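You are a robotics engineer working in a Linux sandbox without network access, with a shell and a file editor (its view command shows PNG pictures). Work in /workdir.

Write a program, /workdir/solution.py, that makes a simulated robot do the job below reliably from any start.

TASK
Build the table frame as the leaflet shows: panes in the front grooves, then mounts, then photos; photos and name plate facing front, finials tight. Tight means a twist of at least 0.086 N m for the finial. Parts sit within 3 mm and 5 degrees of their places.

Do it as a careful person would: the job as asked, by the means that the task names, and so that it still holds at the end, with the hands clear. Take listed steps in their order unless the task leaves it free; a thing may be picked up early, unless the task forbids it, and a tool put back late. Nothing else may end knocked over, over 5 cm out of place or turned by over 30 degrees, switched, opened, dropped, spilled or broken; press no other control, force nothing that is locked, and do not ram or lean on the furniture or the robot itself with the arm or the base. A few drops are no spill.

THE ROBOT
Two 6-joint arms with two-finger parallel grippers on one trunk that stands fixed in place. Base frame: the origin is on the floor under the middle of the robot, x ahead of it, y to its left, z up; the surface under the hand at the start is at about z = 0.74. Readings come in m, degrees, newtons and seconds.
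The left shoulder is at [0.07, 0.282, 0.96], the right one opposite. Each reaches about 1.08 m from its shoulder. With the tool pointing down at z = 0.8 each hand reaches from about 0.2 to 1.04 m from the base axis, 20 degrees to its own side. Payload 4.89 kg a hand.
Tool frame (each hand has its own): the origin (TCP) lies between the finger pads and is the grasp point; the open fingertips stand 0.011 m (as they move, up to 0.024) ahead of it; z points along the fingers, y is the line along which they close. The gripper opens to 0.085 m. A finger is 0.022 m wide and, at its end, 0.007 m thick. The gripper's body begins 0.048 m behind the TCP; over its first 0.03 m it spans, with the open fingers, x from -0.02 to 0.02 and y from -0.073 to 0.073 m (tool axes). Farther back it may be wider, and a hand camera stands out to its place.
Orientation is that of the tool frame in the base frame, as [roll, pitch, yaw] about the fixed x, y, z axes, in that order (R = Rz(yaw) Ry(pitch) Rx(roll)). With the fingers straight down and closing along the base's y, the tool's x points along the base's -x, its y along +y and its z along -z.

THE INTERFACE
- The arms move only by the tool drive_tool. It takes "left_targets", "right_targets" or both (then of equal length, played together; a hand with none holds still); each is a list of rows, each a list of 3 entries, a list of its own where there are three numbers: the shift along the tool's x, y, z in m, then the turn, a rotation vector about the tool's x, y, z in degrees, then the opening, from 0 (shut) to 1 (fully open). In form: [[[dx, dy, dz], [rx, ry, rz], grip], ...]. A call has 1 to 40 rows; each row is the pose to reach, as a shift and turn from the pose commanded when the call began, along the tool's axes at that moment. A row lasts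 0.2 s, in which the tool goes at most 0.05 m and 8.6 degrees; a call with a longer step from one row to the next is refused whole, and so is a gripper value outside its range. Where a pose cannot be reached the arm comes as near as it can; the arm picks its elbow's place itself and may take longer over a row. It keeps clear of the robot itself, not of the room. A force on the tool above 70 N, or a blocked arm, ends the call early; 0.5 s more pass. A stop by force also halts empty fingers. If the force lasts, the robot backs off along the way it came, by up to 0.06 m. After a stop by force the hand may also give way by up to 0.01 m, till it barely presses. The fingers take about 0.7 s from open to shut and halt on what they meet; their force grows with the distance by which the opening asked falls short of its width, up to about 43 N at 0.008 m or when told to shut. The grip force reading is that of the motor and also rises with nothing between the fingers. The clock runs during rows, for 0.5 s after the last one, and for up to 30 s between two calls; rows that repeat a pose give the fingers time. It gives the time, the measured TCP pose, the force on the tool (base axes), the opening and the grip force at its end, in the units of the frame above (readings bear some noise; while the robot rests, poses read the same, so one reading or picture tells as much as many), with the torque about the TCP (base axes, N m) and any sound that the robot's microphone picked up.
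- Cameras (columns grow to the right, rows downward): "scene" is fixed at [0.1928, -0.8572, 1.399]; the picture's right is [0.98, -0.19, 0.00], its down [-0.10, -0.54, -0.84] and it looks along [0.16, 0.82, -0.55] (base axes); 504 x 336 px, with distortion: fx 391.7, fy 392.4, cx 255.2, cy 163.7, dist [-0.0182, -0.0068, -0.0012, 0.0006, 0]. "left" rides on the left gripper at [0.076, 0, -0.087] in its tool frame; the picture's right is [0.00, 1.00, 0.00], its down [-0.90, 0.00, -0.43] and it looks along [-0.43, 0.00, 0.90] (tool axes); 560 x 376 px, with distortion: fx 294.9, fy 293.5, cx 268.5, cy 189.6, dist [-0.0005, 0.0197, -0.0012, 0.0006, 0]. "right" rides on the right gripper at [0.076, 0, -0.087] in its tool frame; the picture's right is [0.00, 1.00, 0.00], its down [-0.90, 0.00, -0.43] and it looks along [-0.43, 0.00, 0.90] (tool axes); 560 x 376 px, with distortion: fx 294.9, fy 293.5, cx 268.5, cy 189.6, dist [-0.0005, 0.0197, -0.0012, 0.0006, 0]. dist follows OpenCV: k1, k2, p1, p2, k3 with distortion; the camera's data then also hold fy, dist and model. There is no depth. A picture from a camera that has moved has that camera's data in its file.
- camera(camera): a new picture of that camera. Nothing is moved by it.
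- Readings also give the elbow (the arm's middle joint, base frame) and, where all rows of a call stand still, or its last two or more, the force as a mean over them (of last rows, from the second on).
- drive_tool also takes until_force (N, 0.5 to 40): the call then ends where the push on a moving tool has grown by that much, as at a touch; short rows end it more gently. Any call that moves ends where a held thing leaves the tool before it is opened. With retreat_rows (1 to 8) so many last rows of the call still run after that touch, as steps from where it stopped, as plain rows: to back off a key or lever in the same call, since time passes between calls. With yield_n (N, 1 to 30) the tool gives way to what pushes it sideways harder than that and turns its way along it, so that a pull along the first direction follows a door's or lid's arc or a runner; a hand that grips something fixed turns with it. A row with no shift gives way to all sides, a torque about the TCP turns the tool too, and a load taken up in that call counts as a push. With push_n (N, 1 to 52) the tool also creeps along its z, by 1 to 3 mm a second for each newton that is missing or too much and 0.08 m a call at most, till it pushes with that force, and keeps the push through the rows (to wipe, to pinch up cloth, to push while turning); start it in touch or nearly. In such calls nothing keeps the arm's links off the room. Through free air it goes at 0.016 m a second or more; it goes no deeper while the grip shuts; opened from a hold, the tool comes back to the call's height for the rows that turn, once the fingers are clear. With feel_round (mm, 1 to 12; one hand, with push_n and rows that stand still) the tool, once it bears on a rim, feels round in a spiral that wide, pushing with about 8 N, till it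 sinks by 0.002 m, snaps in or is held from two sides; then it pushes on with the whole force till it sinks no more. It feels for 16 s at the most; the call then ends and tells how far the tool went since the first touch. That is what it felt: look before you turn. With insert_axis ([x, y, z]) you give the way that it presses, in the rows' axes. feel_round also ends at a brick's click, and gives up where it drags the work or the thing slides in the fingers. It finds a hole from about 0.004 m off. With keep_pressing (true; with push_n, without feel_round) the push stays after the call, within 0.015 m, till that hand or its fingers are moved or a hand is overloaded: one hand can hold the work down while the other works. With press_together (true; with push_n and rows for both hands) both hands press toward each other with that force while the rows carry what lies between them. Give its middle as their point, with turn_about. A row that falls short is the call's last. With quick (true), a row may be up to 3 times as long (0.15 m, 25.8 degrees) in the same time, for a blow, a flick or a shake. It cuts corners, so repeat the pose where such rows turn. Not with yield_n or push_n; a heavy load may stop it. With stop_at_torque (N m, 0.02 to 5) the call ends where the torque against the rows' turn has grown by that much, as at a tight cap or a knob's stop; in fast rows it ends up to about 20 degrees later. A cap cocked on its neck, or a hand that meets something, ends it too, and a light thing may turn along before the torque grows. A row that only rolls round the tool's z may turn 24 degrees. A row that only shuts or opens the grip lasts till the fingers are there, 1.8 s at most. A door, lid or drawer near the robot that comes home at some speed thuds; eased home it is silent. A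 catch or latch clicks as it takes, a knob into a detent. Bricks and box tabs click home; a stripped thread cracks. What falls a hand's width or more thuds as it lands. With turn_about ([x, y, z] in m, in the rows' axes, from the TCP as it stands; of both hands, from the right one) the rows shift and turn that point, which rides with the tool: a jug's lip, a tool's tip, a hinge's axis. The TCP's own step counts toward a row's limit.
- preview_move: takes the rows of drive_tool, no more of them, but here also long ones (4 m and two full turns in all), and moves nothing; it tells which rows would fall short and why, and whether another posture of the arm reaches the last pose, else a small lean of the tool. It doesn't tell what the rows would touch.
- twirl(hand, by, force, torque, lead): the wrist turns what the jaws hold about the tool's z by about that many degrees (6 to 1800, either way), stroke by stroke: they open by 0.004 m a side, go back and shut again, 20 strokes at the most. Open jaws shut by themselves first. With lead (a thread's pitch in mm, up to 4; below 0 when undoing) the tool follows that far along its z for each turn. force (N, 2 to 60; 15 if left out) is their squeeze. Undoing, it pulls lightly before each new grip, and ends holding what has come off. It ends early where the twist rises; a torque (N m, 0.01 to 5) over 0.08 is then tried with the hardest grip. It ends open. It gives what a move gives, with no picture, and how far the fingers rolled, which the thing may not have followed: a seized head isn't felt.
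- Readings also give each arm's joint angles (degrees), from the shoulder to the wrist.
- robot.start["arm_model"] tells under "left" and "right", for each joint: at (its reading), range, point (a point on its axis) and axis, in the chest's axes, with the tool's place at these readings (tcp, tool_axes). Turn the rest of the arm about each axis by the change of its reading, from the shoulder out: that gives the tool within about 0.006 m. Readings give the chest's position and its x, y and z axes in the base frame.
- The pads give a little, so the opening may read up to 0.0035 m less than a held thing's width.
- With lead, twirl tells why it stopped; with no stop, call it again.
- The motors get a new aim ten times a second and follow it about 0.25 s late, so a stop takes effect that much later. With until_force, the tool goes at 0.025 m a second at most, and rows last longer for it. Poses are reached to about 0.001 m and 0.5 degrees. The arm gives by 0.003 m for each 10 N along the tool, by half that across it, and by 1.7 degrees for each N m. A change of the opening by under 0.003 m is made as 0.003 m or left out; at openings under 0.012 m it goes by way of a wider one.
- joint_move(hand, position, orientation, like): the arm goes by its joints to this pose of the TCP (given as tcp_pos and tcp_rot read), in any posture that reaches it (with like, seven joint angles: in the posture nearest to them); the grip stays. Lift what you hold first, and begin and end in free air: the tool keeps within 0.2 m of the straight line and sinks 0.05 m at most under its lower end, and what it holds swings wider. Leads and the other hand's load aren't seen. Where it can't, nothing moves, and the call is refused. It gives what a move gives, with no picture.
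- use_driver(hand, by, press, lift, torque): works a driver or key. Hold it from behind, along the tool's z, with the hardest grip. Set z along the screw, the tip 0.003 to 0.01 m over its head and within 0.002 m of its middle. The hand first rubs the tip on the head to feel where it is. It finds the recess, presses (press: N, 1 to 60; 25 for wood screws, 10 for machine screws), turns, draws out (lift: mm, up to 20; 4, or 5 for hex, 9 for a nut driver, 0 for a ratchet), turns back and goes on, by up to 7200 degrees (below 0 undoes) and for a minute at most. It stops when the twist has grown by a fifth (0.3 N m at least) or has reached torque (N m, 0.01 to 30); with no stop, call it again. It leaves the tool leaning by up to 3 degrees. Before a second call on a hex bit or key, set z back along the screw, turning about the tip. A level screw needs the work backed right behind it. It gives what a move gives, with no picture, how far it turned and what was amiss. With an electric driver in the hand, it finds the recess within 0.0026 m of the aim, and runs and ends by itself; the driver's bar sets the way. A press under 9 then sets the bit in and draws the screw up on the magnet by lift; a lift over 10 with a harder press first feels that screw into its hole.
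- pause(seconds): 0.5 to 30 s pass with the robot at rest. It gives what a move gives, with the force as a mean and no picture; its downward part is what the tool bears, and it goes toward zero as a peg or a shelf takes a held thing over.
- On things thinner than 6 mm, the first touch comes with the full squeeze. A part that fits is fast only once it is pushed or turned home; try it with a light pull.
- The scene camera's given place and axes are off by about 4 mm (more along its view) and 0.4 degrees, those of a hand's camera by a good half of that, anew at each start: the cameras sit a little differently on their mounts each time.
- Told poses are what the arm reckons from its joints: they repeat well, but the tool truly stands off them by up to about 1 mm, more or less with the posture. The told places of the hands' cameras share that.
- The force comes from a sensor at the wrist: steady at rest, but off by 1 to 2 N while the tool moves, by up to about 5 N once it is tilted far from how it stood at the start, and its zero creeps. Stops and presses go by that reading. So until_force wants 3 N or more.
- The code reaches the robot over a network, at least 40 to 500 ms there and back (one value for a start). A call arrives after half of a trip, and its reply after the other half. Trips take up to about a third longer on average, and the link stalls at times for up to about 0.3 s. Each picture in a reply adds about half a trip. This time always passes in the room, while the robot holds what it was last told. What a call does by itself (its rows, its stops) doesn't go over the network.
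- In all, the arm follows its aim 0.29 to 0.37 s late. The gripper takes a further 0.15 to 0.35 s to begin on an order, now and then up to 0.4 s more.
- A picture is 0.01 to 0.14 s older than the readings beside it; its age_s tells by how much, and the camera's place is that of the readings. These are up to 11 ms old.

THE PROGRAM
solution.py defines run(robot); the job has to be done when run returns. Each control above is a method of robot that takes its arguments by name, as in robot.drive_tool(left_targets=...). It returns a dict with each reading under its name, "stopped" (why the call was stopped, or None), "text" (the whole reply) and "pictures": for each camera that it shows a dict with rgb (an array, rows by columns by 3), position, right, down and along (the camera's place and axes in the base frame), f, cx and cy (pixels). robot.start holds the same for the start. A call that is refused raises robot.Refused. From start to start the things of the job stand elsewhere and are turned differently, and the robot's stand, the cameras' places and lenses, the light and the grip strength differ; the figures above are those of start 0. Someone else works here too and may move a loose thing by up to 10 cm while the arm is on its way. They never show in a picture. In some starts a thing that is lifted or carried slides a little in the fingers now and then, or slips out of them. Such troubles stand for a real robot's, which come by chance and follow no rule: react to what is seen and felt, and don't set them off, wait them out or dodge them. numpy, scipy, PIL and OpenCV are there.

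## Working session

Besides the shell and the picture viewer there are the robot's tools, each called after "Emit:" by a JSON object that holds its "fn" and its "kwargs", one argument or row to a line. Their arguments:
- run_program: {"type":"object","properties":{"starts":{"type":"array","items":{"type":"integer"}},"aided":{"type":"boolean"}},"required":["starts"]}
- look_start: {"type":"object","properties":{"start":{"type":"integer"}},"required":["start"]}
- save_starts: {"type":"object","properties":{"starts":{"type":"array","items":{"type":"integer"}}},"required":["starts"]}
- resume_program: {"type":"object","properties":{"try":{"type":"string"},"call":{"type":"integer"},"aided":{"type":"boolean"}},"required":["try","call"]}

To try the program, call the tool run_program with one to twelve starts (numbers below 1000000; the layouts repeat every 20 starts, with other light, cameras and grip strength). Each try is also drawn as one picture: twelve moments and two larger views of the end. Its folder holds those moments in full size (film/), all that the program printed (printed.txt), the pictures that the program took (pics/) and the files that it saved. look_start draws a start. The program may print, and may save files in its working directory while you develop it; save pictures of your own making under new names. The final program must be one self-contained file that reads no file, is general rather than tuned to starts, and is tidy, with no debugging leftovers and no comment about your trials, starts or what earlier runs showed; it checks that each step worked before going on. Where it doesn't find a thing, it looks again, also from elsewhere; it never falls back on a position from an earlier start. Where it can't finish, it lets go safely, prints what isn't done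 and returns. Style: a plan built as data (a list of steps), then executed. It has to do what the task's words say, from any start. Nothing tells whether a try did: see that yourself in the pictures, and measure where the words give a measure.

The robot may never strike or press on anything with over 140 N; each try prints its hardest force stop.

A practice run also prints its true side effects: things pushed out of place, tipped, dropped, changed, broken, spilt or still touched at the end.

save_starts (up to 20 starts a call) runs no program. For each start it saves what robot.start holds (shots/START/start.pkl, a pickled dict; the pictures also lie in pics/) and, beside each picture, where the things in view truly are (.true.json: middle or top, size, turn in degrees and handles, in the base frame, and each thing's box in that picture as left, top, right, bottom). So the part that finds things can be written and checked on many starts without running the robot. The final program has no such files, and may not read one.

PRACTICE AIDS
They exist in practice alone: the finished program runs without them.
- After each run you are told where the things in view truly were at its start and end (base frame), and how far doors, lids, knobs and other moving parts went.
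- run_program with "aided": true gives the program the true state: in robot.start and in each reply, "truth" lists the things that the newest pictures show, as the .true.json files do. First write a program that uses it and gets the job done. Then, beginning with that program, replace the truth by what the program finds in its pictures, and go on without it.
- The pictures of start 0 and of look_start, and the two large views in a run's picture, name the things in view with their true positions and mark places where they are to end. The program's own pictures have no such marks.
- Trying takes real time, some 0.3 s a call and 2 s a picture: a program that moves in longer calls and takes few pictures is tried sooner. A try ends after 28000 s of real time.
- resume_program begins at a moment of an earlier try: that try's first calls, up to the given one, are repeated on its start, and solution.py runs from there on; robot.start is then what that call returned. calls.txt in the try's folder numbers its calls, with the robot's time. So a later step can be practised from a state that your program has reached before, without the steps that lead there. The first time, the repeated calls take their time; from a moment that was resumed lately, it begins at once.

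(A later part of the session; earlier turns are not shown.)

```bash
cd /workdir && cat src/a_vision.py src/b_kit.py
```

```text
import contextlib
import copy
import functools
import itertools
from collections import namedtuple

import cv2
import numpy as np
from scipy import ndimage
from scipy.spatial import cKDTree
from scipy.spatial.distance import cdist
from scipy.spatial.transform import Rotation

MM = 0.001
DEG = np.pi / 180
EX, EY, EZ = np.eye(3)


# ---------------------------------------------------------------- geometry

def turn(axis, degrees):
    return Rotation.from_rotvec(np.multiply(axis, degrees * DEG)).as_matrix()


def rotvec(R):
    return Rotation.from_matrix(R).as_rotvec()


def unit(v):
    return v / np.maximum(np.linalg.norm(v, axis=-1, keepdims=True), 1e-12)


def angle_between(a, b):
    return np.arccos(np.clip(a @ b, -1, 1)) / DEG


def swing(a, b):
    """The shortest turn that takes the direction a to the direction b."""
    return turn(unit(np.cross(a, b)), angle_between(a, b))


def mm(*values):
    return np.array(values, float) * MM


class Pose:
    """A place p and an orientation R; a @ b chains two poses, a(points) maps points."""

    def __init__(self, p=(0, 0, 0), R=None):
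        self.p = np.array(p, float)
        self.R = np.eye(3) if R is None else np.array(R, float)

    def __matmul__(self, other):
        return Pose(self(other.p), self.R @ other.R)

    def __call__(self, points):
        return np.asarray(points, float) @ self.R.T + self.p

    def inverse(self):
        return Pose(-self.R.T @ self.p, self.R.T)

    def shifted(self, shift):
        return Pose(self.p + shift, self.R)

    def at_height(self, z):
        return Pose([*self.p[:2], z], self.R)

    def nudged(self, step):
        """Shifted and turned by six small numbers, given along its own axes."""
        return self @ Pose(step[:3], Rotation.from_rotvec(step[3:]).as_matrix())

    def step_to(self, other):
        relative = self.inverse() @ other
        return np.concatenate([relative.p, rotvec(relative.R)])

    def own_steps(self, steps):
        """Steps of the frame that this pose is given in, as steps along its own axes."""
        shifts = steps[:, :3] + Rotation.from_rotvec(steps[:, 3:]).apply(self.p) - self.p
        return np.c_[shifts @ self.R, steps[:, 3:] @ self.R]

    @property
    def yaw(self):
        return np.arctan2(self.R[1, 0], self.R[0, 0]) / DEG

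    @property
    def tilt(self):
        return angle_between(self.R[:, 2], EZ)

    def near(self, other, shift, angle):
        step = self.step_to(other)
        return np.linalg.norm(step[:3]) < shift * MM and np.linalg.norm(step[3:]) < angle * DEG


def spread(shift, angle):
    """Six standard deviations, from millimetres and degrees."""
    return np.concatenate([np.broadcast_to(shift, 3) * MM, np.broadcast_to(angle, 3) * DEG])


class Shape:
    """Points along the edges of a thing, and the blocks that it is made of (built in mm)."""

    def __init__(self, clear=False):
        self.clear = clear
        self.points = np.zeros((0, 3))
        self.tangents = np.zeros((0, 3))
        self.blocks = np.zeros((0, 2, 3))

    def add(self, points, tangents):
        self.points = np.vstack([self.points, points * MM])
        self.tangents = np.vstack([self.tangents, np.broadcast_to(tangents, points.shape)])
        return self

    def line(self, a, b, gap):
        a, b = np.array(a, float), np.array(b, float)
        count = max(1, round(np.linalg.norm(b - a) / gap))
        return self.add(a + np.outer((np.arange(count) + 0.5) / count, b - a), unit(b - a))

    def loop(self, corners, gap):
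        for a, b in zip(corners, corners[1:] + corners[:1]):
            self.line(a, b, gap)
        return self

    def rectangle(self, x, y, z, half_x, half_y, gap):
        signs = ((-1, -1), (1, -1), (1, 1), (-1, 1))
        return self.loop([(x + i * half_x, y + j * half_y, z) for i, j in signs], gap)

    def circle(self, centre, radius, count):
        angles = np.arange(count) * 2 * np.pi / count
        spokes = np.outer(np.cos(angles), EX) + np.outer(np.sin(angles), EY)
        return self.add(np.array(centre) + radius * spokes, np.cross(EZ, spokes))

    def prism(self, outline, low, high, gap, upright_gap):
        for z in (low, high):
            self.loop([(x, y, z) for x, y in outline], gap)
        for x, y in outline:
            self.line((x, y, low), (x, y, high), upright_gap)
        return self

    def block(self, low, high):
        self.blocks = np.concatenate([self.blocks, np.sort([low, high], axis=0)[None] * MM])
        return self

    def box(self, half_x, half_y, low, high, gap):
        outline = [(-half_x, -half_y), (half_x, -half_y), (half_x, half_y), (-half_x, half_y)]
        return self.prism(outline, low, high, gap, gap)

    def solid_box(self, half_x, half_y, low, high, gap):
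        return self.box(half_x, half_y, low, high, gap).block((-half_x, -half_y, low), (half_x, half_y, high))

    def bulk(self):
        """Points all over its surface."""
        faces = [self.points]
        for low, high in self.blocks:
            ticks = [np.linspace(a, b, int((b - a) / (5 * MM)) + 2) for a, b in zip(low, high)]
            points = np.stack(np.meshgrid(*ticks), axis=-1).reshape(-1, 3)
            faces.append(points[((points == low) | (points == high)).any(axis=1)])
        return np.vstack(faces)

    def distance(self, points):
        """From its blocks to the nearest of the points."""
        outside = np.maximum(self.blocks[:, :1] - points, points - self.blocks[:, 1:]).clip(0)
        return np.sqrt((outside * outside).sum(axis=-1).min(initial=1))

    def depth(self, points):
        """How far the deepest of the points lies within its blocks."""
        return np.minimum(points - self.blocks[:, :1], self.blocks[:, 1:] - points).min(axis=-1).max(initial=-1)

    def edges(self, eye):
        return self.points, self.tangents

    def hides(self, eye, points):
        """Which points lie behind a block as seen from eye (all in the shape's axes)."""
        if self.clear or not len(self.blocks):
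            return np.zeros(len(points), bool)
        rays = points - eye
        rays[np.abs(rays) < 1e-9] = 1e-9
        shrunk = self.blocks + np.array([[0.03 * MM], [-0.03 * MM]])
        reach = (shrunk[:, :, None, :] - eye) / rays
        enter, leave = reach.min(axis=1).max(axis=2), reach.max(axis=1).min(axis=2)
        return ((enter < leave) & (enter < 1) & (leave > 0)).any(axis=0)


class TurnedShape(Shape):
    """A solid of revolution about z from its profile [(z, radius), ...]; its only edge is its outline."""

    def __init__(self, profile):
        super().__init__()
        self.profile = np.array(profile, float) * MM
        corners = np.vstack([(self.profile[0, 0], 0), self.profile])
        slopes = np.arctan2(*np.diff(corners, axis=0).T[::-1])
        rings = []
        for i, (a, b) in enumerate(zip(corners[1:], corners[2:])):
            rings += [(*a, slope) for slope in np.arange(slopes[i], slopes[i + 1], -8 * DEG)]
            rings += [(*(a + t * (b - a)), slopes[i + 1]) for t in np.arange(0, 1, MM / np.linalg.norm(b - a))]
        z, radius, slope = np.array(rings).T[:, :, None, None]
        angles = np.arange(0, 360, 6) * DEG
        spokes = np.outer(np.cos(angles), EX) + np.outer(np.sin(angles), EY)
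        self.skin = z * EZ + radius * spokes
        self.normals = np.cos(slope) * spokes - np.sin(slope) * EZ
        self.points = self.skin[::3, ::4].reshape(-1, 3)

    def edges(self, eye):
        facing = ((eye - self.skin) * self.normals).sum(axis=-1) > 0
        rim = facing != np.roll(facing, 1, axis=1)
        rim[1:] |= facing[1:] != facing[:-1]
        points, normals = self.skin[rim], self.normals[rim]
        path = points + np.arange(1, 25, 2)[:, None, None] * MM * unit(eye - points)
        radius = np.interp(path[..., 2], *self.profile.T, left=0, right=0)
        free = (np.linalg.norm(path[..., :2], axis=-1) > radius - 0.3 * MM).all(axis=0)
        return points[free], unit(np.cross(normals, eye - points))[free]


class Body:
    def __init__(self, name, shape, pose):
        self.name, self.shape, self.pose = name, shape, pose

    @property
    def bulk(self):
        return self.pose(self.shape.bulk)

    def own(self, points):
        """The points in its own axes."""
        return self.pose.inverse()(points)


# ---------------------------------------------------------------- pictures

class Picture:
    """One picture of a hand camera. mount.pose corrects its told place, slack the arm's own error."""

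    def __init__(self, data, mount, screens=()):
        axes = np.array([data["right"], data["down"], data["along"]], float).T
        self.told = Pose(data["position"], Rotation.from_matrix(axes).as_matrix())
        self.mount, self.screens = mount, list(screens)
        self.slack = Body("slack", None, Pose())
        self.focal = np.array([data["f"], data.get("fy", data["f"])])
        self.centre = np.array([data["cx"], data["cy"]])
        self.dist = np.array(data.get("dist", np.zeros(5)), float)
        self.rgb = np.array(data["rgb"], np.uint8)
        self.size = np.array(self.rgb.shape[1::-1])

    def layers(self):
        """Its brightness and two tints."""
        red, green, blue = cv2.split(np.float32(self.rgb))
        light = 0.3 * red + 0.59 * green + 0.11 * blue
        tints = [cv2.GaussianBlur(t, (0, 0), 0.7) for t in (0.8 * (red - green), 0.5 * (blue - light))]
        return [cv2.GaussianBlur(light, (0, 0), 0.5), *tints]

    @functools.lru_cache(20)
    def splines(self):
        return [ndimage.spline_filter(layer, output=np.float32) for layer in self.layers()]

    @functools.lru_cache(14)
    def slopes(self, blur):
        """How steeply the blurred layers rise along the rows and along the columns."""
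        layers, offsets = cv2.merge(self.layers()), np.arange(-7, 8)
        bell = cv2.getGaussianKernel(len(offsets), blur).ravel()
        ramp = bell * offsets / blur ** 2 * np.hypot(blur, 1)
        return cv2.sepFilter2D(layers, -1, ramp, bell), cv2.sepFilter2D(layers, -1, bell, ramp)

    @property
    def pose(self):
        return self.told @ self.mount.pose @ self.slack.pose

    @property
    def drift(self):
        """What takes a told pose of the hand to its true one."""
        return self.pose @ (self.told @ self.mount.pose).inverse()

    def project(self, points):
        local = self.pose.inverse()(points)
        depth = np.maximum(local[..., 2], 1e-3)
        x, y = np.clip(local[..., 0] / depth, -3, 3), np.clip(local[..., 1] / depth, -3, 3)
        k1, k2, p1, p2, k3 = self.dist
        r = np.minimum(x * x + y * y, 2.0)
        gain = 1 + r * (k1 + r * (k2 + r * k3))
        bent = np.stack([x * gain + 2 * p1 * x * y + p2 * (r + 2 * x * x),
                         y * gain + 2 * p2 * x * y + p1 * (r + 2 * y * y)], axis=-1)
        return bent * self.focal + self.centre

    def segments(self):
        """Its straight edges, each as the two rays to its ends."""
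        detector, found = cv2.createLineSegmentDetector(), [np.zeros((0, 1, 4))]
        light, *tints = self.layers()
        for layer in (light, *(2 * t + 128 for t in tints)):
            lines = detector.detect(layer.clip(0, 255).astype(np.uint8))[0]
            found += [] if lines is None else [lines]
        ends = np.vstack(found).reshape(-1, 2, 2)
        ends = ends[np.linalg.norm(ends[:, 1] - ends[:, 0], axis=1) > 15]
        plain = cv2.undistortPoints(((ends - self.centre) / self.focal).reshape(-1, 1, 2), np.eye(3), self.dist)
        return unit(np.dstack([plain.reshape(-1, 2, 2), np.ones((len(ends), 2))]) @ self.pose.R.T)

    def inside(self, pixels, border=3):
        return ((pixels > border) & (pixels < self.size - 1 - border)).all(axis=-1)

    def sees(self, points, others=()):
        seen = self.inside(self.project(points))
        eye = self.pose.p
        for body in [*self.screens, *others]:
            seen[seen] = ~body.shape.hides(body.own(eye), body.own(points[seen]))
        return seen

    def colours(self, points):
        pixels = np.clip(np.rint(self.project(points)).astype(int), 0, self.size - 1)
        return self.rgb[pixels[..., 1], pixels[..., 0]].astype(float)

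    def edge_samples(self, body, others=()):
        """The body's edge points in view (own axes), with the picture's unit normals to the edges."""
        points, tangents = body.shape.edges(body.own(self.pose.p))
        seen = self.sees(body.pose(points), [body] + [b for b in others if b is not body])
        points, tangents = points[seen], tangents[seen]
        along = self.project(body.pose(points + MM * tangents)) - self.project(body.pose(points))
        long_enough = np.linalg.norm(along, axis=1) > 0.15
        return points[long_enough], unit(along[long_enough])[:, ::-1] * (1, -1)

    def edge_pixels(self, bodies, others):
        """Where the edge points of these bodies show, with the normals to the edges."""
        samples = [(body, *self.edge_samples(body, others)) for body in bodies]
        return (np.vstack([self.project(body.pose(points)) for body, points, _ in samples]),
                np.vstack([normals for _, _, normals in samples]))

    def edge_strength(self, pixels, normals, blur):
        """From 0 to 1: how clearly an edge with these normals runs through these pixels (a table of them)."""
        by_x, by_y = (cv2.remap(slope, np.float32(pixels), None, cv2.INTER_LINEAR) for slope in self.slopes(blur))
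        nx, ny = np.float32(normals[..., :1]), np.float32(normals[..., 1:])
        across = np.linalg.norm(by_x * nx + by_y * ny, axis=-1)
        along = np.linalg.norm(by_x * ny - by_y * nx, axis=-1)
        clear = np.maximum(across - along, 0)
        return clear / (clear + 5) * self.inside(pixels, 1)

    def nearest_edges(self, pixels, normals, reach):
        """How far along each normal the likeliest edge lies (pixels), and its strength from 0 to 1."""
        offsets = np.arange(-np.ceil(2 * reach) - 1.5, np.ceil(2 * reach) + 1.6, 0.5)
        tangents = normals[:, ::-1] * (1, -1)
        grid = (pixels[:, None, None] + offsets[None, :, None, None] * normals[:, None, None]
                + np.array([-1.0, 0.0, 1.0])[None, None, :, None] * tangents[:, None, None])
        profiles = np.stack([ndimage.map_coordinates(s, [grid[..., 1], grid[..., 0]], prefilter=False,
                                                     mode="nearest").mean(axis=2) for s in self.splines()], -1)
        slope = np.linalg.norm(profiles[:, 2:] - profiles[:, :-2], axis=-1)
        before, here, after = slope[:, :-2], slope[:, 1:-1], slope[:, 2:]
        offsets = offsets[2:-2]
        merit = ((here >= before) & (here > after)) * here / (here + 10) * np.exp(-0.5 * (offsets / reach) ** 2)
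        pick = np.arange(len(pixels)), merit.argmax(axis=1)
        a, b, c = before[pick], here[pick], after[pick]
        fraction = np.clip(0.5 * (a - c) / np.minimum(a - 2 * b + c, -1e-6), -0.5, 0.5)
        return offsets[pick[1]] + 0.5 * fraction, (merit[pick] > 0) * b * b / (b * b + 16)


def edge_scores(pictures, points, tangents, blur):
    """For each row of a table of edge points: how clearly these edges show in the pictures, from 0 to 1."""
    total, views = np.zeros(len(points)), np.zeros(len(points))
    tangents = np.broadcast_to(tangents, points.shape)
    for picture in pictures:
        seen = np.flatnonzero(picture.sees(points.mean(axis=1)))
        for rows in np.array_split(seen, points[seen].size // 200000 + 1) if len(seen) else []:
            pixels = picture.project(points[rows])
            normals = unit(picture.project(points[rows] + MM * tangents[rows]) - pixels)[..., ::-1] * (1, -1)
            total[rows] += picture.edge_strength(pixels, normals, blur).mean(axis=1)
            views[rows] += picture.inside(pixels, 1).mean(axis=1)
    return total / (views + 0.5)


def line_scores(pictures, lines):
    spans = lines[:, 1:] - lines[:, :1]
    return edge_scores(pictures, lines[:, :1] + np.linspace(0.1, 0.9, 6)[:, None] * spans, unit(spans), 0.8)


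def space_lines(pictures):
    """For each straight edge in the pictures, the line in space (two ends) that they agree on best."""
    segments, lines = [picture.segments() for picture in pictures], []
    for picture, own in zip(pictures, segments):
        eye, sources, guesses = picture.pose.p, [], []
        for other, theirs in zip(pictures, segments):
            normals, width = np.cross(theirs[:, 0], theirs[:, 1]), (theirs[:, 0] * theirs[:, 1]).sum(axis=1)
            depths = ((normals @ (other.pose.p - eye)) / (own @ normals.T + 1e-12)).transpose(0, 2, 1)
            mine, their = np.nonzero(((depths > 0.08) & (depths < 0.8)).all(axis=2))
            ends = eye + own[mine] * depths[mine, their, :, None]
            toward = unit(ends.mean(axis=1, keepdims=True) - other.pose.p)
            overlap = ((toward * theirs[their]).sum(axis=-1) > width[their, None]).all(axis=1)
            sources.append(mine[overlap])
            guesses.append(ends[overlap])
        sources, guesses = np.concatenate(sources), np.vstack(guesses)
        order = np.argsort(-line_scores(pictures, guesses))
        lines.append(guesses[order[np.unique(sources[order], return_index=True)[1]]])
    return np.vstack(lines)


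def search(body, pictures, steps, others=(), blur=1.0):
    """Move the body by that one of the steps (rows of six, own axes) where its edges show best."""
    turns = Rotation.from_rotvec(steps[:, 3:]).as_matrix()
    score, count = np.zeros(len(steps)), 0
    for picture in pictures:
        points, normals = picture.edge_samples(body, others)
        if not len(points):
            continue
        stride = len(points) // 250 + 1
        for part in np.array_split(np.arange(len(steps)), len(steps) // 300 + 1):
            moved = points[::stride] @ turns[part].transpose(0, 2, 1) + steps[part, None, :3]
            strength = picture.edge_strength(picture.project(body.pose(moved)), normals[::stride], blur)
            score[part] += stride * strength.sum(axis=1)
        count += len(points)
    if count:
        body.pose = body.pose.nudged(steps[score.argmax()])
    return score.max() / max(count, 1)


def grid(**ranges):
    """All steps within +-reach at the given spacing: x, y, z in mm and roll, pitch, yaw in degrees."""
    axes = []
    for name, scale in zip(("x", "y", "z", "roll", "pitch", "yaw"), spread(1, 1)):
        reach, spacing = ranges.get(name, (0, 1))
        count = round(reach / spacing)
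        axes.append(np.arange(-count, count + 1) * spacing * scale)
    return np.array(list(itertools.product(*axes)))


def fit(pictures, bodies, free, others=(), reaches=(2.5, 1.8, 1.2, 0.9, 0.8)):
    """Lay the bodies' edges on those in the pictures by robust least squares.

    free maps whatever may move (bodies, camera mounts, slacks) to its six standard deviations.
    Returns for each body the share of its edge points in view that found an edge."""
    column = {body: 6 * i for i, body in enumerate(free)}
    start = {body: body.pose for body in free}
    prior = np.concatenate(list(free.values())) ** -2.0
    share = {}
    for reach in reaches:
        matrix = np.diag(prior)
        vector = -prior * np.concatenate([start[body].step_to(body.pose) for body in free])
        tally = {body: np.zeros(2) for body in bodies}
        for picture, body in itertools.product(pictures, bodies):
            points, normals = picture.edge_samples(body, [*bodies, *others])
            if not len(points):
                continue
            world = body.pose(points)
            offset, strength = picture.nearest_edges(picture.project(world), normals, reach)
            tally[body] += (strength * (np.abs(offset) < 0.9)).sum(), len(points)
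            weight = strength / (1 + (offset / (0.6 * reach)) ** 2) ** 2 / 0.6 ** 2
            local = picture.pose.inverse()(world)
            pull = normals * picture.focal / local[:, 2:]
            pull = np.c_[pull, -(pull * local[:, :2]).sum(axis=1) / local[:, 2]]
            own = pull @ picture.pose.R.T @ body.pose.R
            by_camera = -np.c_[pull, np.cross(local, pull)]
            rows = np.zeros((len(points), len(prior)))
            for mover, block in ((body, np.c_[own, np.cross(points, own)]),
                                 (picture.mount, by_camera), (picture.slack, by_camera)):
                if mover in column:
                    rows[:, column[mover]:column[mover] + 6] = block
            matrix += rows.T @ (rows * weight[:, None])
            vector += rows.T @ (weight * offset)
        steps = np.linalg.solve(matrix, vector)
        for body, first in column.items():
            body.pose = body.pose.nudged(steps[first:first + 6])
        share = {body: found / max(total, 20) for body, (found, total) in tally.items()}
    return share


def settle(body, pictures, freedom, others, searches):
    """Fit a body where it is thought to be. Each of the searches (steps, margin) counts only if it
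    fits better by its margin, since close edges are easily taken for one another."""
    start, tried = body.pose, []
    for steps, margin in [(grid(), 0), *searches]:
        body.pose = start
        search(body, pictures, steps, others, blur=0.8)
        share = fit(pictures, [body], {body: freedom}, others, reaches=(1.2, 0.9, 0.8))[body]
        tried.append((share - margin, share, body.pose))
    _, share, body.pose = max(tried, key=lambda result: result[0])
    return share


# ---------------------------------------------------------------- the kit (mm; x to the back, y to the left)

BASE_HEIGHT = 30
POST_PITCH, POST_DEPTH, POST_HEIGHT, TENON, STUD = 101.2, 22.4, 128, 20, 18
GROOVE_PITCH = 6.6
SHEET_WIDTH, SHEET_HEIGHT, BORDER = 88.9, 127, 14
RAIL_WIDTH, RAIL_LENGTH, RAIL_HEIGHT = 26, 336, 12
SLOT_X, SLOT_DEPTH, SLOT_LEAN, PLATE_WIDTH, PLATE_HEIGHT = -28, 9, 9, 70, 30
FINIAL_WIDTH, FINIAL_WAIST, FINIAL_HEIGHT = 21, 15.7, 26
POST_Y = [POST_PITCH * (1.5 - i) for i in range(4)]


def base_shape():
    """Origin in the middle of the top face."""
    shape = Shape().rectangle(0, 0, 0, 40, 180, 5).block((-40, -180, -BASE_HEIGHT), (40, 180, 0))
    for y in POST_Y:
        shape.rectangle(0, y, 0, 6.55, 6.55, 1.7)
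    return shape.rectangle(SLOT_X, 0, 0, 1.65, 35.6, 4)


def post_shape(double):
    """Origin at the shoulder above the tenon. An end post has its grooves toward -y."""
    half = POST_DEPTH / 2
    walls = [-half] + [GROOVE_PITCH * i + side for i in (-1, 0, 1) for side in (-2, 2)] + [half]
    comb = [(-half, -10)]
    for a, b in zip(walls[1:-1:2], walls[2::2]):
        comb += [(a, -10), (a, -5), (b, -5), (b, -10)]
    comb.append((half, -10))
    back = [(-x, -y) for x, y in comb] if double else [(half, 10), (-half, 10)]
    shape = Shape().prism(comb + back, 0, POST_HEIGHT, 1.6, 6.5)
    for a, b in zip(walls[::2], walls[1::2]):
        shape.block((a, -10, 0), (b, 10, POST_HEIGHT))
    shape.block((-half, -5, 0), (half, 5 if double else 10, POST_HEIGHT))
    shape.solid_box(6, 6, -TENON, 0, 2)
    return shape.block((-3, -3, POST_HEIGHT), (3, 3, POST_HEIGHT + STUD))


def photo_shape():
    return Shape().solid_box(1.45, SHEET_WIDTH / 2, 0, SHEET_HEIGHT, 2.5)


def pane_shape():
    return Shape(clear=True).solid_box(1.4, SHEET_WIDTH / 2, 0, SHEET_HEIGHT, 2.5)


def mount_shape():
    half, top, border = SHEET_WIDTH / 2, SHEET_HEIGHT, BORDER
    shape = Shape().box(1.4, half, 0, top, 2.5)
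    for x in (-1.4, 1.4):
        shape.loop([(x, border - half, border), (x, half - border, border),
                    (x, half - border, top - border), (x, border - half, top - border)], 4)
    for side in (-1, 1):
        shape.block((-1.4, side * half, 0), (1.4, side * (half - border), top))
    return shape.block((-1.4, -half, 0), (1.4, half, border)).block((-1.4, -half, top - border), (1.4, half, top))


def rail_shape():
    shape = Shape().solid_box(RAIL_WIDTH / 2, RAIL_LENGTH / 2, 0, RAIL_HEIGHT, 4)
    for y in POST_Y:
        shape.circle((0, y, RAIL_HEIGHT), 3.8, 20)
    return shape


def plate_shape():
    return Shape().solid_box(1, PLATE_WIDTH / 2, 0, PLATE_HEIGHT, 1.5)


def finial_shape():
    """Origin in the middle of the waist, where it is widest."""
    profile = [(0, 7.6), (8, 7.6), (12, 10.5), (19.4, 10.5), (24, 6.5), (FINIAL_HEIGHT, 0)]
    return TurnedShape([(z - FINIAL_WAIST, radius) for z, radius in profile])


SHAPES = {"end post": post_shape(False), "double post": post_shape(True), "hill photo": photo_shape(),
          "boat photo": photo_shape(), "sunset photo": photo_shape(), "mount": mount_shape(), "pane": pane_shape(),
          "rail": rail_shape(), "name plate": plate_shape(), "finial": finial_shape()}
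SIZES = {kind: (POST_DEPTH, 20, POST_HEIGHT) if kind.endswith("post") else (2.6, SHEET_WIDTH, SHEET_HEIGHT) for kind in SHAPES}
SIZES.update({"rail": (RAIL_WIDTH, RAIL_LENGTH, RAIL_HEIGHT), "name plate": (2, PLATE_WIDTH, PLATE_HEIGHT),
              "finial": (FINIAL_WIDTH, FINIAL_WIDTH, 0)})


def ways_round(kind):
    """The poses, in a part's own axes, in which it fills much the same box."""
    middle = Pose(mm(0, 0, SIZES[kind][2] / 2))
    yaws = (0, 180, 90, 270) if kind.endswith("post") else (0, 180)
    return [middle @ Pose(R=turn(EZ, yaw) @ turn(EX, roll)) @ middle.inverse() for roll in (0, 180) for yaw in yaws]


class Part(Body):
    """A part of the kit; home is where it was found. One that has fallen is astray and may lie in any way;
    sureness is then how clearly it has been seen which way round it is."""

    def __init__(self, kind, pose):
        super().__init__(kind, SHAPES[kind], pose)
        self.home, self.astray, self.sureness = pose, False, np.inf

    @property
    def middle(self):
        return self.pose(mm(0, 0, SIZES[self.name][2] / 2))

    def encloses(self, point):
        return (np.abs((point - self.middle) @ self.pose.R) < mm(*SIZES[self.name]) / 2 + 1.5 * MM).all()


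def jig_shape():
    """The stops round the two ends of the base."""
    shape = Shape()
    for side in (-1, 1):
        shape.block((-48, 146 * side, -BASE_HEIGHT), (48, 174 * side, -10))
        shape.block((-34, 180 * side, -BASE_HEIGHT), (34, 188 * side, -10))
    return shape


def holder_shape(kind):
    """What a post, a sheet or the plate stands in, in that part's axes."""
    if kind.endswith("post"):
        return Shape().block((-16, -16, -TENON), (16, 16, -2))
    inner, outer, height = (15, 33, 8) if kind == "name plate" else (22, 45, 18)
    return Shape().block((-10, inner, 0), (10, outer, height)).block((-10, -inner, 0), (10, -outer, height))


def outline_shape(half_x, half_y, low, high):
    """The few edges by which an upright thing is first looked for."""
    shape = Shape().rectangle(0, 0, high, half_x, half_y, half_y / 4)
    for x, y in itertools.product((-half_x, half_x), (-half_y, half_y)):
        shape.line((x, y, low), (x, y, high), (high - low) / 5)
    return shape


# ---------------------------------------------------------------- the gripper (mm, tool axes)

FULL_OPENING = 85
CAMERA = Pose(mm(75.6, 0, -86.55), turn(EY, -25.5) @ turn(EZ, 90))


def fingertip(opening):
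    """How far the fingertips stand ahead of the TCP: they swing forward as they shut."""
    return np.sqrt(57 ** 2 - (opening / 2 - 3.5) ** 2) - 31.5 - 1.4 * (1 - opening / FULL_OPENING) + 0.9


def gripper_shape(opening):
    """What the gripper may hide in a picture."""
    tip, half = fingertip(opening), opening / 2
    shape = Shape().block((-38, -43, -300), (38, 43, -62)).block((60, -22, -125), (95, 22, -98))
    for side in (-1, 1):
        shape.block((-12, side * (half - 0.3), tip + 1), (12, side * (half + 15), tip - 40))
        shape.block((-20, side * half, tip - 36), (20, side * (half + 35), -90))
        shape.block((-12, side * half, tip - 45), (12, side * 75, -90))
    return shape


@functools.lru_cache
def hand_shape(opening):
    """The room that the gripper and its camera take up."""
    tip, half = fingertip(opening), opening / 2
    shape = Shape().block((-38, -45, -130), (38, 45, -62)).block((38, -24, -125), (98, 24, -72))
    for side in (-1, 1):
        shape.block((-11, side * half, tip - 8), (11, side * (half + 7.5), tip))
        shape.block((-11, side * half, tip - 20), (11, side * (half + 12), tip - 8))
        shape.block((-14, side * half, tip - 38), (14, side * (half + 16), tip - 20))
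        shape.block((-20, side * min(half, 8), -60), (20, side * min(half + 32, 73), tip - 38))
        shape.block((-20, 0, -75), (20, side * max(half + 32, 60), -45))
        shape.block((-20, 0, -100), (20, side * (64 + 0.22 * half), -62))
    return shape


def jaws_shape(opening):
    """The space between the fingers."""
    return Shape().block((-11, -opening / 2, fingertip(opening) - 38), (11, opening / 2, fingertip(opening)))


def open_pads_shape():
    """The edges of the open fingers that their own camera sees."""
    shape = Shape()
    for side in (-1, 1):
        for x, y in ((11.2, 43.96), (11.2, 49.03), (-10.85, 42.6)):
            shape.line((x, side * y, -24), (x, side * y, 6), 2)
        shape.line((-7, side * 42.6, 10.9), (7, side * 42.6, 10.9), 2)
        shape.line((11.2, side * 45, -26.7), (11.2, side * 48.6, -26.7), 1)
    return shape
```

```bash
cd /workdir && cat src/c_arm.py
```

```text
# ---------------------------------------------------------------- the arms

SHOULDER = mm(60, 420, 960)
UPPER_ARM, FOREARM, WRIST_OFFSET, WRIST_LINK, HAND_LENGTH, LINK_RADIUS = mm(425, 392, 130, 100, 242, 62)
TWIST_LIMIT, CROSSING_LIMIT = 168, 250 * MM
TRUNK_CORNER, TRUNK_RADIUS = mm(70, 282), 200 * MM
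WALL_LIMITS = mm(730, 535)

Posture = namedtuple("Posture", "links twist span in_reach")


class Trouble(Exception):
    """A step did not work out."""


class Missing(Exception):
    """A part cannot be found or reached, so trying again is of no use."""


def pointing(yaw=0.0, lean=0.0):
    """Fingers down, the camera looking along yaw; lean tips the fingers forward, away from the camera."""
    return turn(EZ, yaw) @ np.diag([-1.0, 1.0, -1.0]) @ turn(EY, -lean)


def backed(hand, distance):
    """The hand drawn back along its fingers by so many millimetres."""
    return hand @ Pose(mm(0, 0, -distance))


def waypoints(start, targets, step):
    """Poses along straight lines from the start through the targets, at most step millimetres apart."""
    poses = []
    for last, target in zip([start, *targets], targets):
        change = last.step_to(target)
        rows = int(max(np.linalg.norm(change[:3]) / (step * MM), np.linalg.norm(change[3:]) / (8 * DEG))) + 1
        poses += [last.nudged(change * (i + 1) / rows) for i in range(rows)]
    return poses


class Arm:
    """One arm and its load: held is the load's pose in the hand, drift the arm's own error where it is now."""

    def __init__(self, cell, name):
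        self.cell, self.name = cell, name
        self.side = 1 if name == "left" else -1
        self.mount = Body("mount", None, Pose())
        self.aim = self.tool
        self.opening = FULL_OPENING
        self.load, self.held, self.drift, self.least_width = None, None, Pose(), 0.0

    def reading(self, key):
        return np.array(self.cell.readings[f"{self.name}_{key}"], float)

    @property
    def other(self):
        return self.cell.arms[-self.side]

    @property
    def tool(self):
        angles = self.reading("tcp_rot")
        return Pose(self.reading("tcp_pos"), Rotation.from_euler("xyz", angles, degrees=True).as_matrix())

    @property
    def width(self):
        return float(self.reading("gripper_width")) / MM

    @property
    def gripper(self):
        return Body("gripper", gripper_shape(self.width), self.tool)

    def hand_for(self, pose):
        """The pose of the hand that puts its load at this pose."""
        return self.drift.inverse() @ pose @ self.held.inverse()

    @property
    def load_pose(self):
        return self.drift @ self.tool @ self.held

    def azimuth(self, wrist):
        """The direction of the arm's plane with the wrist at this place."""
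        x, y = wrist[0] - SHOULDER[0], wrist[1] - SHOULDER[1] * self.side
        return (np.arctan2(y, x) + self.side * np.arcsin(min(WRIST_OFFSET / np.hypot(x, y), 1))) / DEG

    def posture(self, hand):
        """Points along the forearm and wrist, and the angle of the last joint, at this pose of the hand."""
        wrist = hand.p - HAND_LENGTH * hand.R[:, 2]
        normal = turn(EZ, self.azimuth(wrist))[:, 1]
        outward = unit(np.cross(hand.R[:, 2], normal))
        bend = wrist - WRIST_LINK * outward
        end, shoulder = bend + self.side * WRIST_OFFSET * normal, SHOULDER * (1, self.side, 1)
        span = np.linalg.norm(end - shoulder)
        along = (UPPER_ARM ** 2 - FOREARM ** 2 + span ** 2) / (2 * span)
        up = np.sqrt(max(UPPER_ARM ** 2 - along ** 2, 0))
        elbow = shoulder + (along * (end - shoulder) + up * np.cross(end - shoulder, normal)) / span
        chain = [(elbow + end) / 2, end, bend, wrist, (wrist + hand.p) / 2]
        twist = np.arctan2(-outward @ hand.R[:, 1], -outward @ hand.R[:, 0]) / DEG
        links = np.linspace(chain[:-1], chain[1:], 4).reshape(-1, 3)
        in_reach = (0.16 < span < 0.8 and abs(twist) < TWIST_LIMIT and abs(hand.R[:, 2] @ normal) < 0.93
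                    and max(-self.side * point[1] for point in (wrist, hand.p)) < CROSSING_LIMIT
                    and (np.vstack([links, hand(CAMERA.p)])[:, :2] < WALL_LIMITS).all()
                    and cdist(links[:, :2], [TRUNK_CORNER * (1, -self.side)]).min() > TRUNK_RADIUS)
        return Posture(links, twist, span, in_reach)

    def drawn_in(self, hand):
        """The pose, moved toward the shoulder as far as the arm's length needs."""
        inward = unit((SHOULDER * (1, self.side, 1) - hand.p) * (1, 1, 0))
        poses = (hand.shifted(inward * distance * MM) for distance in range(0, 300, 10))
        return next((pose for pose in poses if self.posture(pose).span < 0.8), hand)

    def room(self, hand, opening, obstacles, floor):
        """How far (mm) hand and arm stay from the obstacles and the floor's level; below 0 if out of reach."""
        shape, (links, _, _, in_reach) = hand_shape(opening), self.posture(hand)
        middles, halves = shape.blocks.mean(axis=1), np.ptp(shape.blocks, axis=1) / 2
        lowest = min((hand(middles)[:, 2] - halves @ np.abs(hand.R[2])).min(), links[:, 2].min() - LINK_RADIUS)
        if lowest < floor or not in_reach:
            return -1.0
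        close = obstacles.data[obstacles.query_ball_point(hand(mm(20, 0, -55)), 0.125)]
        by_links = obstacles.query(links, distance_upper_bound=0.1)[0].min() - LINK_RADIUS
        return min(shape.distance(hand.inverse()(close)), lowest - floor, by_links) / MM

    def call(self, control, **arguments):
        reply = self.cell.readings = getattr(self.cell.robot, control)(**arguments)
        if self.load and self.opening == 0 and self.width < self.least_width:
            part = self.load
            self.cell.lose(part, self.load_pose)
            raise Trouble(f"the {part.name} slipped out of the fingers")
        return reply

    def rows(self, poses):
        steps = [self.aim.step_to(pose) for pose in poses]
        return {f"{self.name}_targets": [[s[:3].tolist(), (s[3:] / DEG).tolist(), self.opening / FULL_OPENING]
                                         for s in steps]}

    def drive(self, poses, **options):
        """Run through these poses, one a row. Returns why it stopped early, or None."""
        for first in range(0, len(poses), 40):
            batch = poses[first:first + 40]
            reply = self.call("drive_tool", **self.rows(batch), **options)
            if reply["stopped"] or "out of reach" in reply["text"]:
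                self.aim = self.tool
                return reply["stopped"] or "out of reach"
            self.aim = batch[-1]
        return None

    def move(self, *targets, step=40, **options):
        """Straight lines through the targets, at most step millimetres a row."""
        return self.drive(waypoints(self.aim, targets, step) + [targets[-1]], **options)

    def shift(self, x=0.0, y=0.0, z=0.0, **options):
        return self.move(self.aim.shifted(mm(x, y, z)), **options)

    def grip(self, opening):
        self.opening = opening
        return self.drive([self.aim] * 2)

    def route(self, target, height):
        """Up to the height, across and down. Wide turns are made fingers down, so the wrist stays off its stop."""
        ends = [self.tool, target]
        top = max(height, *(pose.p[2] for pose in ends))
        first, last = (pose.at_height(top) for pose in ends)
        twists = [self.posture(pose).twist for pose in (first, last)]
        stations = int(max(np.ptp(twists), np.linalg.norm(first.step_to(last)[3:]) / DEG) / 110)
        ways = [first] if top - ends[0].p[2] > 2 * MM else []
        for *place, twist in np.linspace([*first.p, twists[0]], [*last.p, twists[1]], stations + 2)[1:-1]:
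            ways.append(Pose(place, pointing(self.azimuth(place) + twist)))
        ways += [last] if top - target.p[2] > 2 * MM else []
        return [self.drawn_in(pose) for pose in ways] + [target]

    def go(self, target, height=0.0):
        """Move in free air."""
        self.aim = self.tool
        stopped = self.move(*self.route(target, height))
        if self.tool.near(target, 25, 5) and not self.tool.near(target, 3, 1.5):
            self.aim = self.tool
            stopped = self.move(target)
        if not self.tool.near(target, 5, 2):
            raise Trouble(f"the {self.name} arm did not get where it was sent ({stopped or 'it fell short'})")

    def look(self):
        data = self.cell.robot.camera(camera=self.name)["pictures"][self.name]
        picture = Picture(data, self.mount, [self.gripper, self.other.gripper])
        picture.told.p = self.tool.p + picture.told.R @ CAMERA.R.T @ CAMERA.p
        return picture
```

```bash
cd /workdir && cat src/d_find.py
```

```text
# ---------------------------------------------------------------- finding things

def level_grid(x_range, y_range, z, spacing):
    xs, ys = (np.arange(low, high, spacing * MM) for low, high in (x_range, y_range))
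    return np.stack(np.broadcast_arrays(xs[:, None], ys[None, :], z), axis=-1)


def tint(colours, first, second):
    """By what share of the brightness one colour channel (0 red, 1 green, 2 blue) exceeds another."""
    return (colours[..., first] - colours[..., second]) / (colours.sum(axis=-1) + 10)


def find_board(pictures, width, length, z, others=()):
    """The pose at which a dark red board of this size (mm), with its top near z, stands out best."""
    spacing, rim = 2, 12
    points = level_grid((0.1, 0.9), (-0.6, 0.6), z, spacing)
    total, views = np.zeros(points.shape[:2], np.float32), np.zeros(points.shape[:2], np.float32)
    for picture in pictures:
        seen = picture.sees(points.reshape(-1, 3), others).reshape(views.shape)
        total += seen * np.clip(tint(picture.colours(points), 0, 1), 0, 0.1)
        views += seen
    red = np.where(views > 0, total / np.maximum(views, 1), 0.05).astype(np.float32)
    reach = round((length / 2 + 2 * rim) / spacing)
    offsets = np.stack(np.mgrid[-reach:reach + 1, -reach:reach + 1], axis=-1) * spacing
    best = (-1, None)
    for yaw in np.arange(-45, 45.1, 1.5):
        beyond = (np.abs(offsets @ turn(EZ, yaw)[:2, :2]) - (width / 2, length / 2)).max(axis=-1)
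        inside, ring = beyond < 0, (beyond > 0) & (beyond < rim)
        score = cv2.filter2D(red, -1, (inside / inside.sum() - ring / ring.sum()).astype(np.float32))
        if score.max() > best[0]:
            best = score.max(), Pose(points[np.unravel_index(score.argmax(), score.shape)], turn(EZ, yaw))
    return best[1] if best[0] > 0.03 else None


def calibrate(bodies, pictures):
    """Fit the camera mounts to the open fingers in the pictures and to the bodies, seen from several sides."""
    free = {body: spread([3, 3, 3 if body.name == "base" else 0.7], [0.001, 0.001, 1]) for body in bodies}
    for picture in pictures:
        picture.slack.pose = Pose()
        free.update({picture.mount: spread(3, 0.4), picture.slack: spread(0.4, 0.04)})
    views, fingers = [], []
    for i, picture in enumerate({picture.mount: picture for picture in pictures}.values()):
        aside = Pose((0, 10 * i, 10))
        view, pads = copy.copy(picture), Body("pads", open_pads_shape(), aside)
        view.told, view.screens, view.slack = aside @ CAMERA, [], Body("slack", None, Pose())
        search(pads, [view], grid(x=(6, 0.5), y=(6, 0.5), z=(7, 1)))
        view.mount.pose = view.mount.pose.shifted(CAMERA.R.T @ (aside.p - pads.pose.p))
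        pads.pose, free[pads] = aside, spread(0.15, [0.001, 0.001, 0.3])
        views.append(view)
        fingers.append(pads)
    search(bodies[0], pictures, grid(x=(6, 1.5), y=(6, 1.5), z=(9, 3), yaw=(1, 0.5)), blur=1.5)
    reaches = (3.5, 2.5, 1.8, 1.2, 0.9, 0.8) if len(bodies) == 1 else (1.2, 0.9, 0.8)
    return fit(pictures + views, bodies + fingers, free, reaches=reaches)[bodies[0]]


def scan(shape, pictures, spots, R, blur=1.6):
    """For each of the spots, how clearly the shape's edges show if it stands there."""
    points = spots.reshape(-1, 1, 3) + shape.points @ R.T
    return edge_scores(pictures, points, shape.tangents @ R.T, blur).reshape(spots.shape[:-1])


def peaks(score, spots, apart, least):
    """The spots of the local maxima above least, best first; apart is their least distance in cells."""
    found = (score == ndimage.maximum_filter(score, 2 * np.array(apart) + 1)) & (score > least)
    return spots[found][np.argsort(-score[found])]


def refine(body, pictures, others=(), reach=4, yaw=6):
    """Settle an upright thing on its edges nearby. Returns the share of them that was found."""
    search(body, pictures, grid(x=(reach, 1), y=(reach, 1), yaw=(yaw, yaw / 4)), others, blur=1.3)
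    search(body, pictures, grid(x=(2, 0.4), y=(1.5, 0.75), yaw=(0.4 * yaw, yaw / 10)), others, blur=0.8)
    return fit(pictures, [body], {body: spread([2, 2, 0.2], [0.01, 0.01, 2])}, others, reaches=(1.2, 0.9, 0.8))[body]


def colour_at(pictures, body, points):
    """The median colour of these points of a body (mm, its own axes) over all views of them."""
    world = body.pose(np.array(points, float) * MM)
    seen = np.vstack([picture.colours(world)[picture.sees(world, [body])] for picture in pictures])
    return np.median(seen, axis=0) if len(seen) else np.ones(3)


def is_brass(colours):
    return (tint(colours, 1, 2) > 0.17) & (tint(colours, 0, 1) < 0.17)


def lacks_brass(pictures, part):
    """Whether this is meant to be the plate but has the wrong colour; its empty holder shows much the same edges."""
    face = [(x, y, z) for x in (-1, 1) for y in range(-30, 31, 6) for z in (12, 26)]
    return part.name == "name plate" and tint(colour_at(pictures, part, face), 1, 2) < 0.11


def sheet_kind(pictures, sheet):
    """Which sheet this is, by its top edge and by what its front shows; a mount shows nothing of its own."""
    across = (-30, -24, -18, -12, 12, 18, 24, 30)
    edge, sky, ground = (colour_at(pictures, sheet, [(x, y, z) for y in across for z in heights])
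                         for x, heights in ((0, [SHEET_HEIGHT]), (-1.5, [118, 122]), (-1.5, [25, 40, 55])))
    tests = {"boat photo": tint(sky, 2, 0) > 0.15,
             "sunset photo": tint(sky, 0, 1) > 0.17,
             "pane": tint(edge, 1, 0) > 0.04,
             "hill photo": min(tint(ground, 1, 0), tint(ground, 1, 2)) > 0.075}
    return next((kind for kind, passed in tests.items() if passed), "mount")


def find_sheets(pictures, spots, R):
    found = []
    score = scan(outline_shape(1.4, SHEET_WIDTH / 2, 25, SHEET_HEIGHT), pictures, spots, R)
    for spot in peaks(score, spots, (8, 20), 0.3)[:12]:
        sheet = Body("sheet", photo_shape(), Pose(spot, R))
        refine(sheet, pictures)
        sheet = Part(sheet_kind(pictures, sheet), sheet.pose)
        found.append((refine(sheet, pictures, reach=2, yaw=3), sheet))
    return [(share, sheet) for share, sheet in found if share > (0.52 if sheet.name == "mount" else 0.4)]


def find_posts(pictures, spots, R):
    found = []
    score = scan(outline_shape(POST_DEPTH / 2, 10, 35, TENON + POST_HEIGHT), pictures, spots, R)
    for spot in peaks(score, spots, (8, 8), 0.3)[:6]:
        post = Body("post", post_shape(True), Pose(spot + mm(0, 0, TENON), R))
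        refine(post, pictures)
        post.shape = Shape()
        if not is_brass(colour_at(pictures, post, [(0, 0, POST_HEIGHT + z) for z in (6, 10, 14)])):
            continue
        right, web, left = (colour_at(pictures, post, [(x * GROOVE_PITCH, y, POST_HEIGHT) for x in (-1, 1)]).sum()
                            for y in (-7.5, 0, 7.5))
        kind = "double post" if max(left, right) < 0.72 * web else "end post"
        facing = turn(EZ, 180 if kind == "end post" and left < right else 0)
        post = Part(kind, post.pose @ Pose(R=facing))
        found.append((refine(post, pictures), post))
    return found


def find_rail(pictures, level, others):
    pose = find_board(pictures, RAIL_WIDTH, RAIL_LENGTH, level + RAIL_HEIGHT * MM, others)
    if pose is None:
        return []
    rail = Part("rail", pose.shifted(mm(0, 0, -RAIL_HEIGHT)))
    search(rail, pictures, grid(x=(4, 1), y=(14, 1), yaw=(1.5, 0.5)), others, blur=1.5)
    share = refine(rail, pictures, others, yaw=2)
    return [(share, rail)] if share > 0.5 else []


def find_plate(pictures, spots, R):
    found = []
    score = scan(outline_shape(1, PLATE_WIDTH / 2, 15, PLATE_HEIGHT), pictures, spots, R, blur=1.2)
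    for spot in peaks(score, spots, (8, 14), 0.2)[:8]:
        plate = Part("name plate", Pose(spot, R))
        share = refine(plate, pictures)
        if share > 0.5 and not lacks_brass(pictures, plate):
            found.append((share, plate))
    return found


def settle_finial(pictures, spot):
    """A finial on the level of this spot: on its foot, on its head, or lying in whichever direction fits best."""
    poses = [Pose(spot + mm(0, 0, FINIAL_WAIST)), Pose(spot + mm(0, 0, FINIAL_HEIGHT - FINIAL_WAIST), turn(EY, 180))]
    poses += [Pose(spot + mm(0, 0, FINIAL_WIDTH / 2), turn(EZ, yaw) @ turn(EY, 90)) for yaw in range(0, 360, 20)]
    tried = []
    for pose in poses:
        finial = Part("finial", pose)
        shifts = grid(x=(7, 1), y=(7, 1))
        shifts[:, :3] = shifts[:, :3] @ pose.R
        tried.append((search(finial, pictures, shifts), finial))
    settled = []
    for _, finial in [*tried[:2], max(tried[2:], key=lambda pair: pair[0])]:
        lying = abs(finial.pose.R[2, 2]) < 0.5
        freedom = spread([0.3, 2, 2], [10, 0.01, 0.01]) if lying else spread([2, 2, 0.3], 0.01)
        settled.append((fit(pictures, [finial], {finial: freedom}, reaches=(2, 1.5, 1.2, 0.9, 0.8))[finial], finial))
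    return max(settled, key=lambda pair: pair[0])


def find_finials(pictures, spots, others=()):
    brass, views = np.zeros(spots.shape[:-1]), np.zeros(spots.shape[:-1])
    middles = spots + mm(0, 0, 13)
    for picture in pictures:
        seen = picture.sees(middles.reshape(-1, 3), others).reshape(views.shape)
        brass += seen * is_brass(picture.colours(middles))
        views += seen
    score = ndimage.gaussian_filter(brass / np.maximum(views, 3), 2)
    found = [settle_finial(pictures, spot) for spot in peaks(score, spots, (5, 5), 0.66)[:8]]
    return distinct([(share, finial) for share, finial in found if share > 0.42])


def off_the_plate(finials, parts):
    """Those of the finds that are not just a patch of the name plate, which is brass too."""
    plates = [part for part in parts if part.name == "name plate"]
    return [(share, finial) for share, finial in finials
            if all(plate.shape.distance(plate.own([finial.pose.p])) > 8 * MM for plate in plates)]


def distinct(found):
    """Of finds at the same place, the best."""
    kept = []
    for share, part in sorted(found, key=lambda pair: -pair[0]):
        if all(np.linalg.norm((part.pose.p - other.pose.p)[:2]) > 15 * MM for _, other in kept):
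            kept.append((share, part))
    return kept


# ---------------------------------------------------------------- finding a part that may lie in any way

def new_lines(pictures, earlier, low, high, known):
    """The edges between the corners low and high that neither the earlier pictures nor known bodies account for."""
    lines = space_lines(pictures)
    lines = lines[((lines > low) & (lines < high)).all(axis=(1, 2))]
    merits = line_scores(pictures, lines) - np.maximum(line_scores(earlier, lines), 0.15)
    accounted = cKDTree(np.vstack([body.bulk for body in known]))
    kept, covered = [], np.full((1, 3), np.inf)
    for line in lines[np.argsort(-merits)[:(merits > 0.1).sum()]]:
        points = np.linspace(*line, int(np.linalg.norm(line[1] - line[0]) / (2 * MM)) + 2)
        new = (accounted.query(points)[0] > 3 * MM) & (cdist(points, covered).min(axis=1) > 2 * MM)
        if len(points) > 10 and new.mean() > 0.5:
            kept.append(line)
            covered = np.vstack([covered, points])
    return kept


def box_outline(size):
    half = size / MM / 2
    return Shape().box(half[0], half[1], -half[2], half[2], half.max() / 3)


def boxes_on_line(pictures, line, size):
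    """Poses (with scores) of a box of this size (m; origin in its middle) that has one edge on the line.

    The box is first rolled about the line, by the edges parallel to it, and then slid along it."""
    length, found = np.linalg.norm(line[1] - line[0]), []
    outline = box_outline(size)
    for axis, (start, end) in itertools.product(np.flatnonzero(size > max(length - 6 * MM, 28 * MM)), (line, line[::-1])):
        own, along = np.eye(3)[axis], unit(end - start)
        corner = size * (1 - own) / 2
        angles = np.arange(0, 2 * np.pi, min(1.2 * MM / np.linalg.norm(corner), 0.1))
        turns = Rotation.from_rotvec(np.outer(angles, along)).as_matrix() @ swing(own, along)
        parallel = outline.points[np.abs(outline.tangents[:, axis]) > 0.5] * (1 + own * (length / size[axis] - 1))
        score = edge_scores(pictures, (start + end) / 2 + (parallel + corner) @ turns.transpose(0, 2, 1), along, 1.2)
        slack = max(size[axis] - length, 0) / 2 + 3 * MM
        for R in peaks(score, turns, 3, 0.15)[:3]:
            spots = (start + end) / 2 + R @ corner + np.outer(np.arange(-slack, slack, 2 * MM), along)
            slid = scan(outline, pictures, spots, R, 1.2)
            found.append((slid.max(), Pose(spots[slid.argmax()], R)))
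    return found


def likeness(pictures, part):
    """How well the pictures agree with the way round that a part is taken to lie: by its print, else by its edges."""
    if part.name.endswith("photo"):
        light, dark = ([(-1.5, y, z) for y in range(-36, 37, 8) for z in heights] for heights in ((95, 105, 115), (12, 22, 32)))
    elif part.name == "name plate":
        light, dark = ([(-1.1, y, z) for y in range(-28, 29) for z in heights] for heights in ((8.5, 25.5), (19, 21)))
    else:
        return fit(pictures, [part], {part: spread(0.7, 0.5)}, reaches=(1.2, 0.8))[part]
    levels = []
    for points in (light, dark):
        world = part.pose(mm(*points))
        seen = np.vstack([picture.colours(world)[picture.sees(world, [part])] for picture in pictures])
        if len(seen) < 15:
            return 0.0
        levels.append(seen.mean() + 5)
    return np.log(levels[0] / levels[1])


def misfits(kind):
    """The searches for a part that may sit wrongly in its seat: too high or, the plate, leaning in its slot."""
    leaning = Pose(mm(0, 0, -SLOT_DEPTH / 2)).own_steps(grid(pitch=(SLOT_LEAN, SLOT_LEAN)))
    return [(grid(z=(24, 0.5)), 0.05)] + [(leaning, 0.03)] * (kind == "name plate")


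def levelled(part, levels):
    """A thin part that seems to lie nearly flat on one of these levels does so; its tilt is hard to see."""
    thickness, middle = SIZES[part.name][0] * MM, part.middle
    for level in levels:
        if thickness < 4 * MM and np.abs(part.bulk[:, 2] - level - thickness / 2).max() < 5.5 * MM:
            part.pose = Pose(R=swing(part.pose.R[:, 0] * np.sign(part.pose.R[2, 0]), EZ) @ part.pose.R)
            part.pose = part.pose.shifted((*middle[:2], level + thickness / 2) - part.middle)
    return part


def own_share(pictures, part, known):
    """The share of a part's edges that the pictures show, leaving out those that lie on a known body's."""
    found, total = 0, 1
    for picture in pictures:
        pixels, normals = picture.edge_pixels([part], known)
        theirs, their_normals = picture.edge_pixels(known, known)
        across = normals @ theirs.T - (normals * pixels).sum(axis=1, keepdims=True)
        own = ~((cdist(pixels, theirs) < 5) & (np.abs(across) < 1.3) & (np.abs(normals @ their_normals.T) > 0.95)).any(axis=1)
        if own.any():
            offset, strength = picture.nearest_edges(pixels[own], normals[own], 0.8)
            found, total = found + strength[np.abs(offset) < 0.9].sum(), total + own.sum()
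    return found / total


def evidence(pictures, earlier, part, known):
    """How surely the pictures show the part where the earlier ones did not; about 1 or more if it is there."""
    outline, middle = box_outline(mm(*SIZES[part.name])), Pose(part.middle, part.pose.R)
    now, before = (edge_scores(views, middle(outline.points)[None], outline.tangents @ middle.R.T, 1.2)[0]
                   for views in (pictures, earlier))
    score = own_share(pictures, part, known) + now - before - lacks_brass(pictures, part)
    if part.name.endswith("post"):
        skin = part.bulk[::3]
        colours = np.vstack([picture.colours(skin)[picture.sees(skin, [part, *known])] for picture in pictures])
        score -= max(0.9 - (tint(colours, 0, 1) > 0.03).sum() / max(len(colours), 1), 0)
    return score


def locate(kind, pictures, earlier, low, high, known, could_rest):
    """A part of this kind that lies between the corners low and high and did not earlier, or None."""
    size, middle, is_post = mm(*SIZES[kind]), Pose(mm(0, 0, SIZES[kind][2] / 2)), kind.endswith("post")
    lines = new_lines(pictures, earlier, low, high, known)[:80]
    boxes = [box for line in lines for box in boxes_on_line(pictures, line, size)]
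    solid = Shape().solid_box(SIZES[kind][0] / 2, SIZES[kind][1] / 2, 0, SIZES[kind][2], 5).bulk - middle.p
    tried, found = [], []
    for _, box in sorted(boxes, key=lambda pair: -pair[0]):
        taken = any(body.encloses(box.p) for body in known if isinstance(body, Part))
        if len(tried) == 12 or taken or any(np.linalg.norm(box.p - place) < 4 * MM for place in tried):
            continue
        if could_rest(box(solid), (25 if is_post else 7) * MM):
            tried.append(box.p)
            parts = [Part(kind, box @ middle.inverse() @ way) for way in (ways_round(kind) if is_post else [Pose()])]
            best = max(parts, key=lambda part: fit(pictures, [part], {part: spread(3, 3)}, known, (2.5, 1.5, 1, 0.8))[part])
            found.append((evidence(pictures, earlier, best, known), best))
    score, part = max(found, key=lambda pair: pair[0], default=(0, None))
    print("  locate", kind, len(lines), np.round(sorted(f[0] for f in found)[::-1][:6], 2), part and pp(part.pose))  #D
    return part if score > 0.88 else None
```

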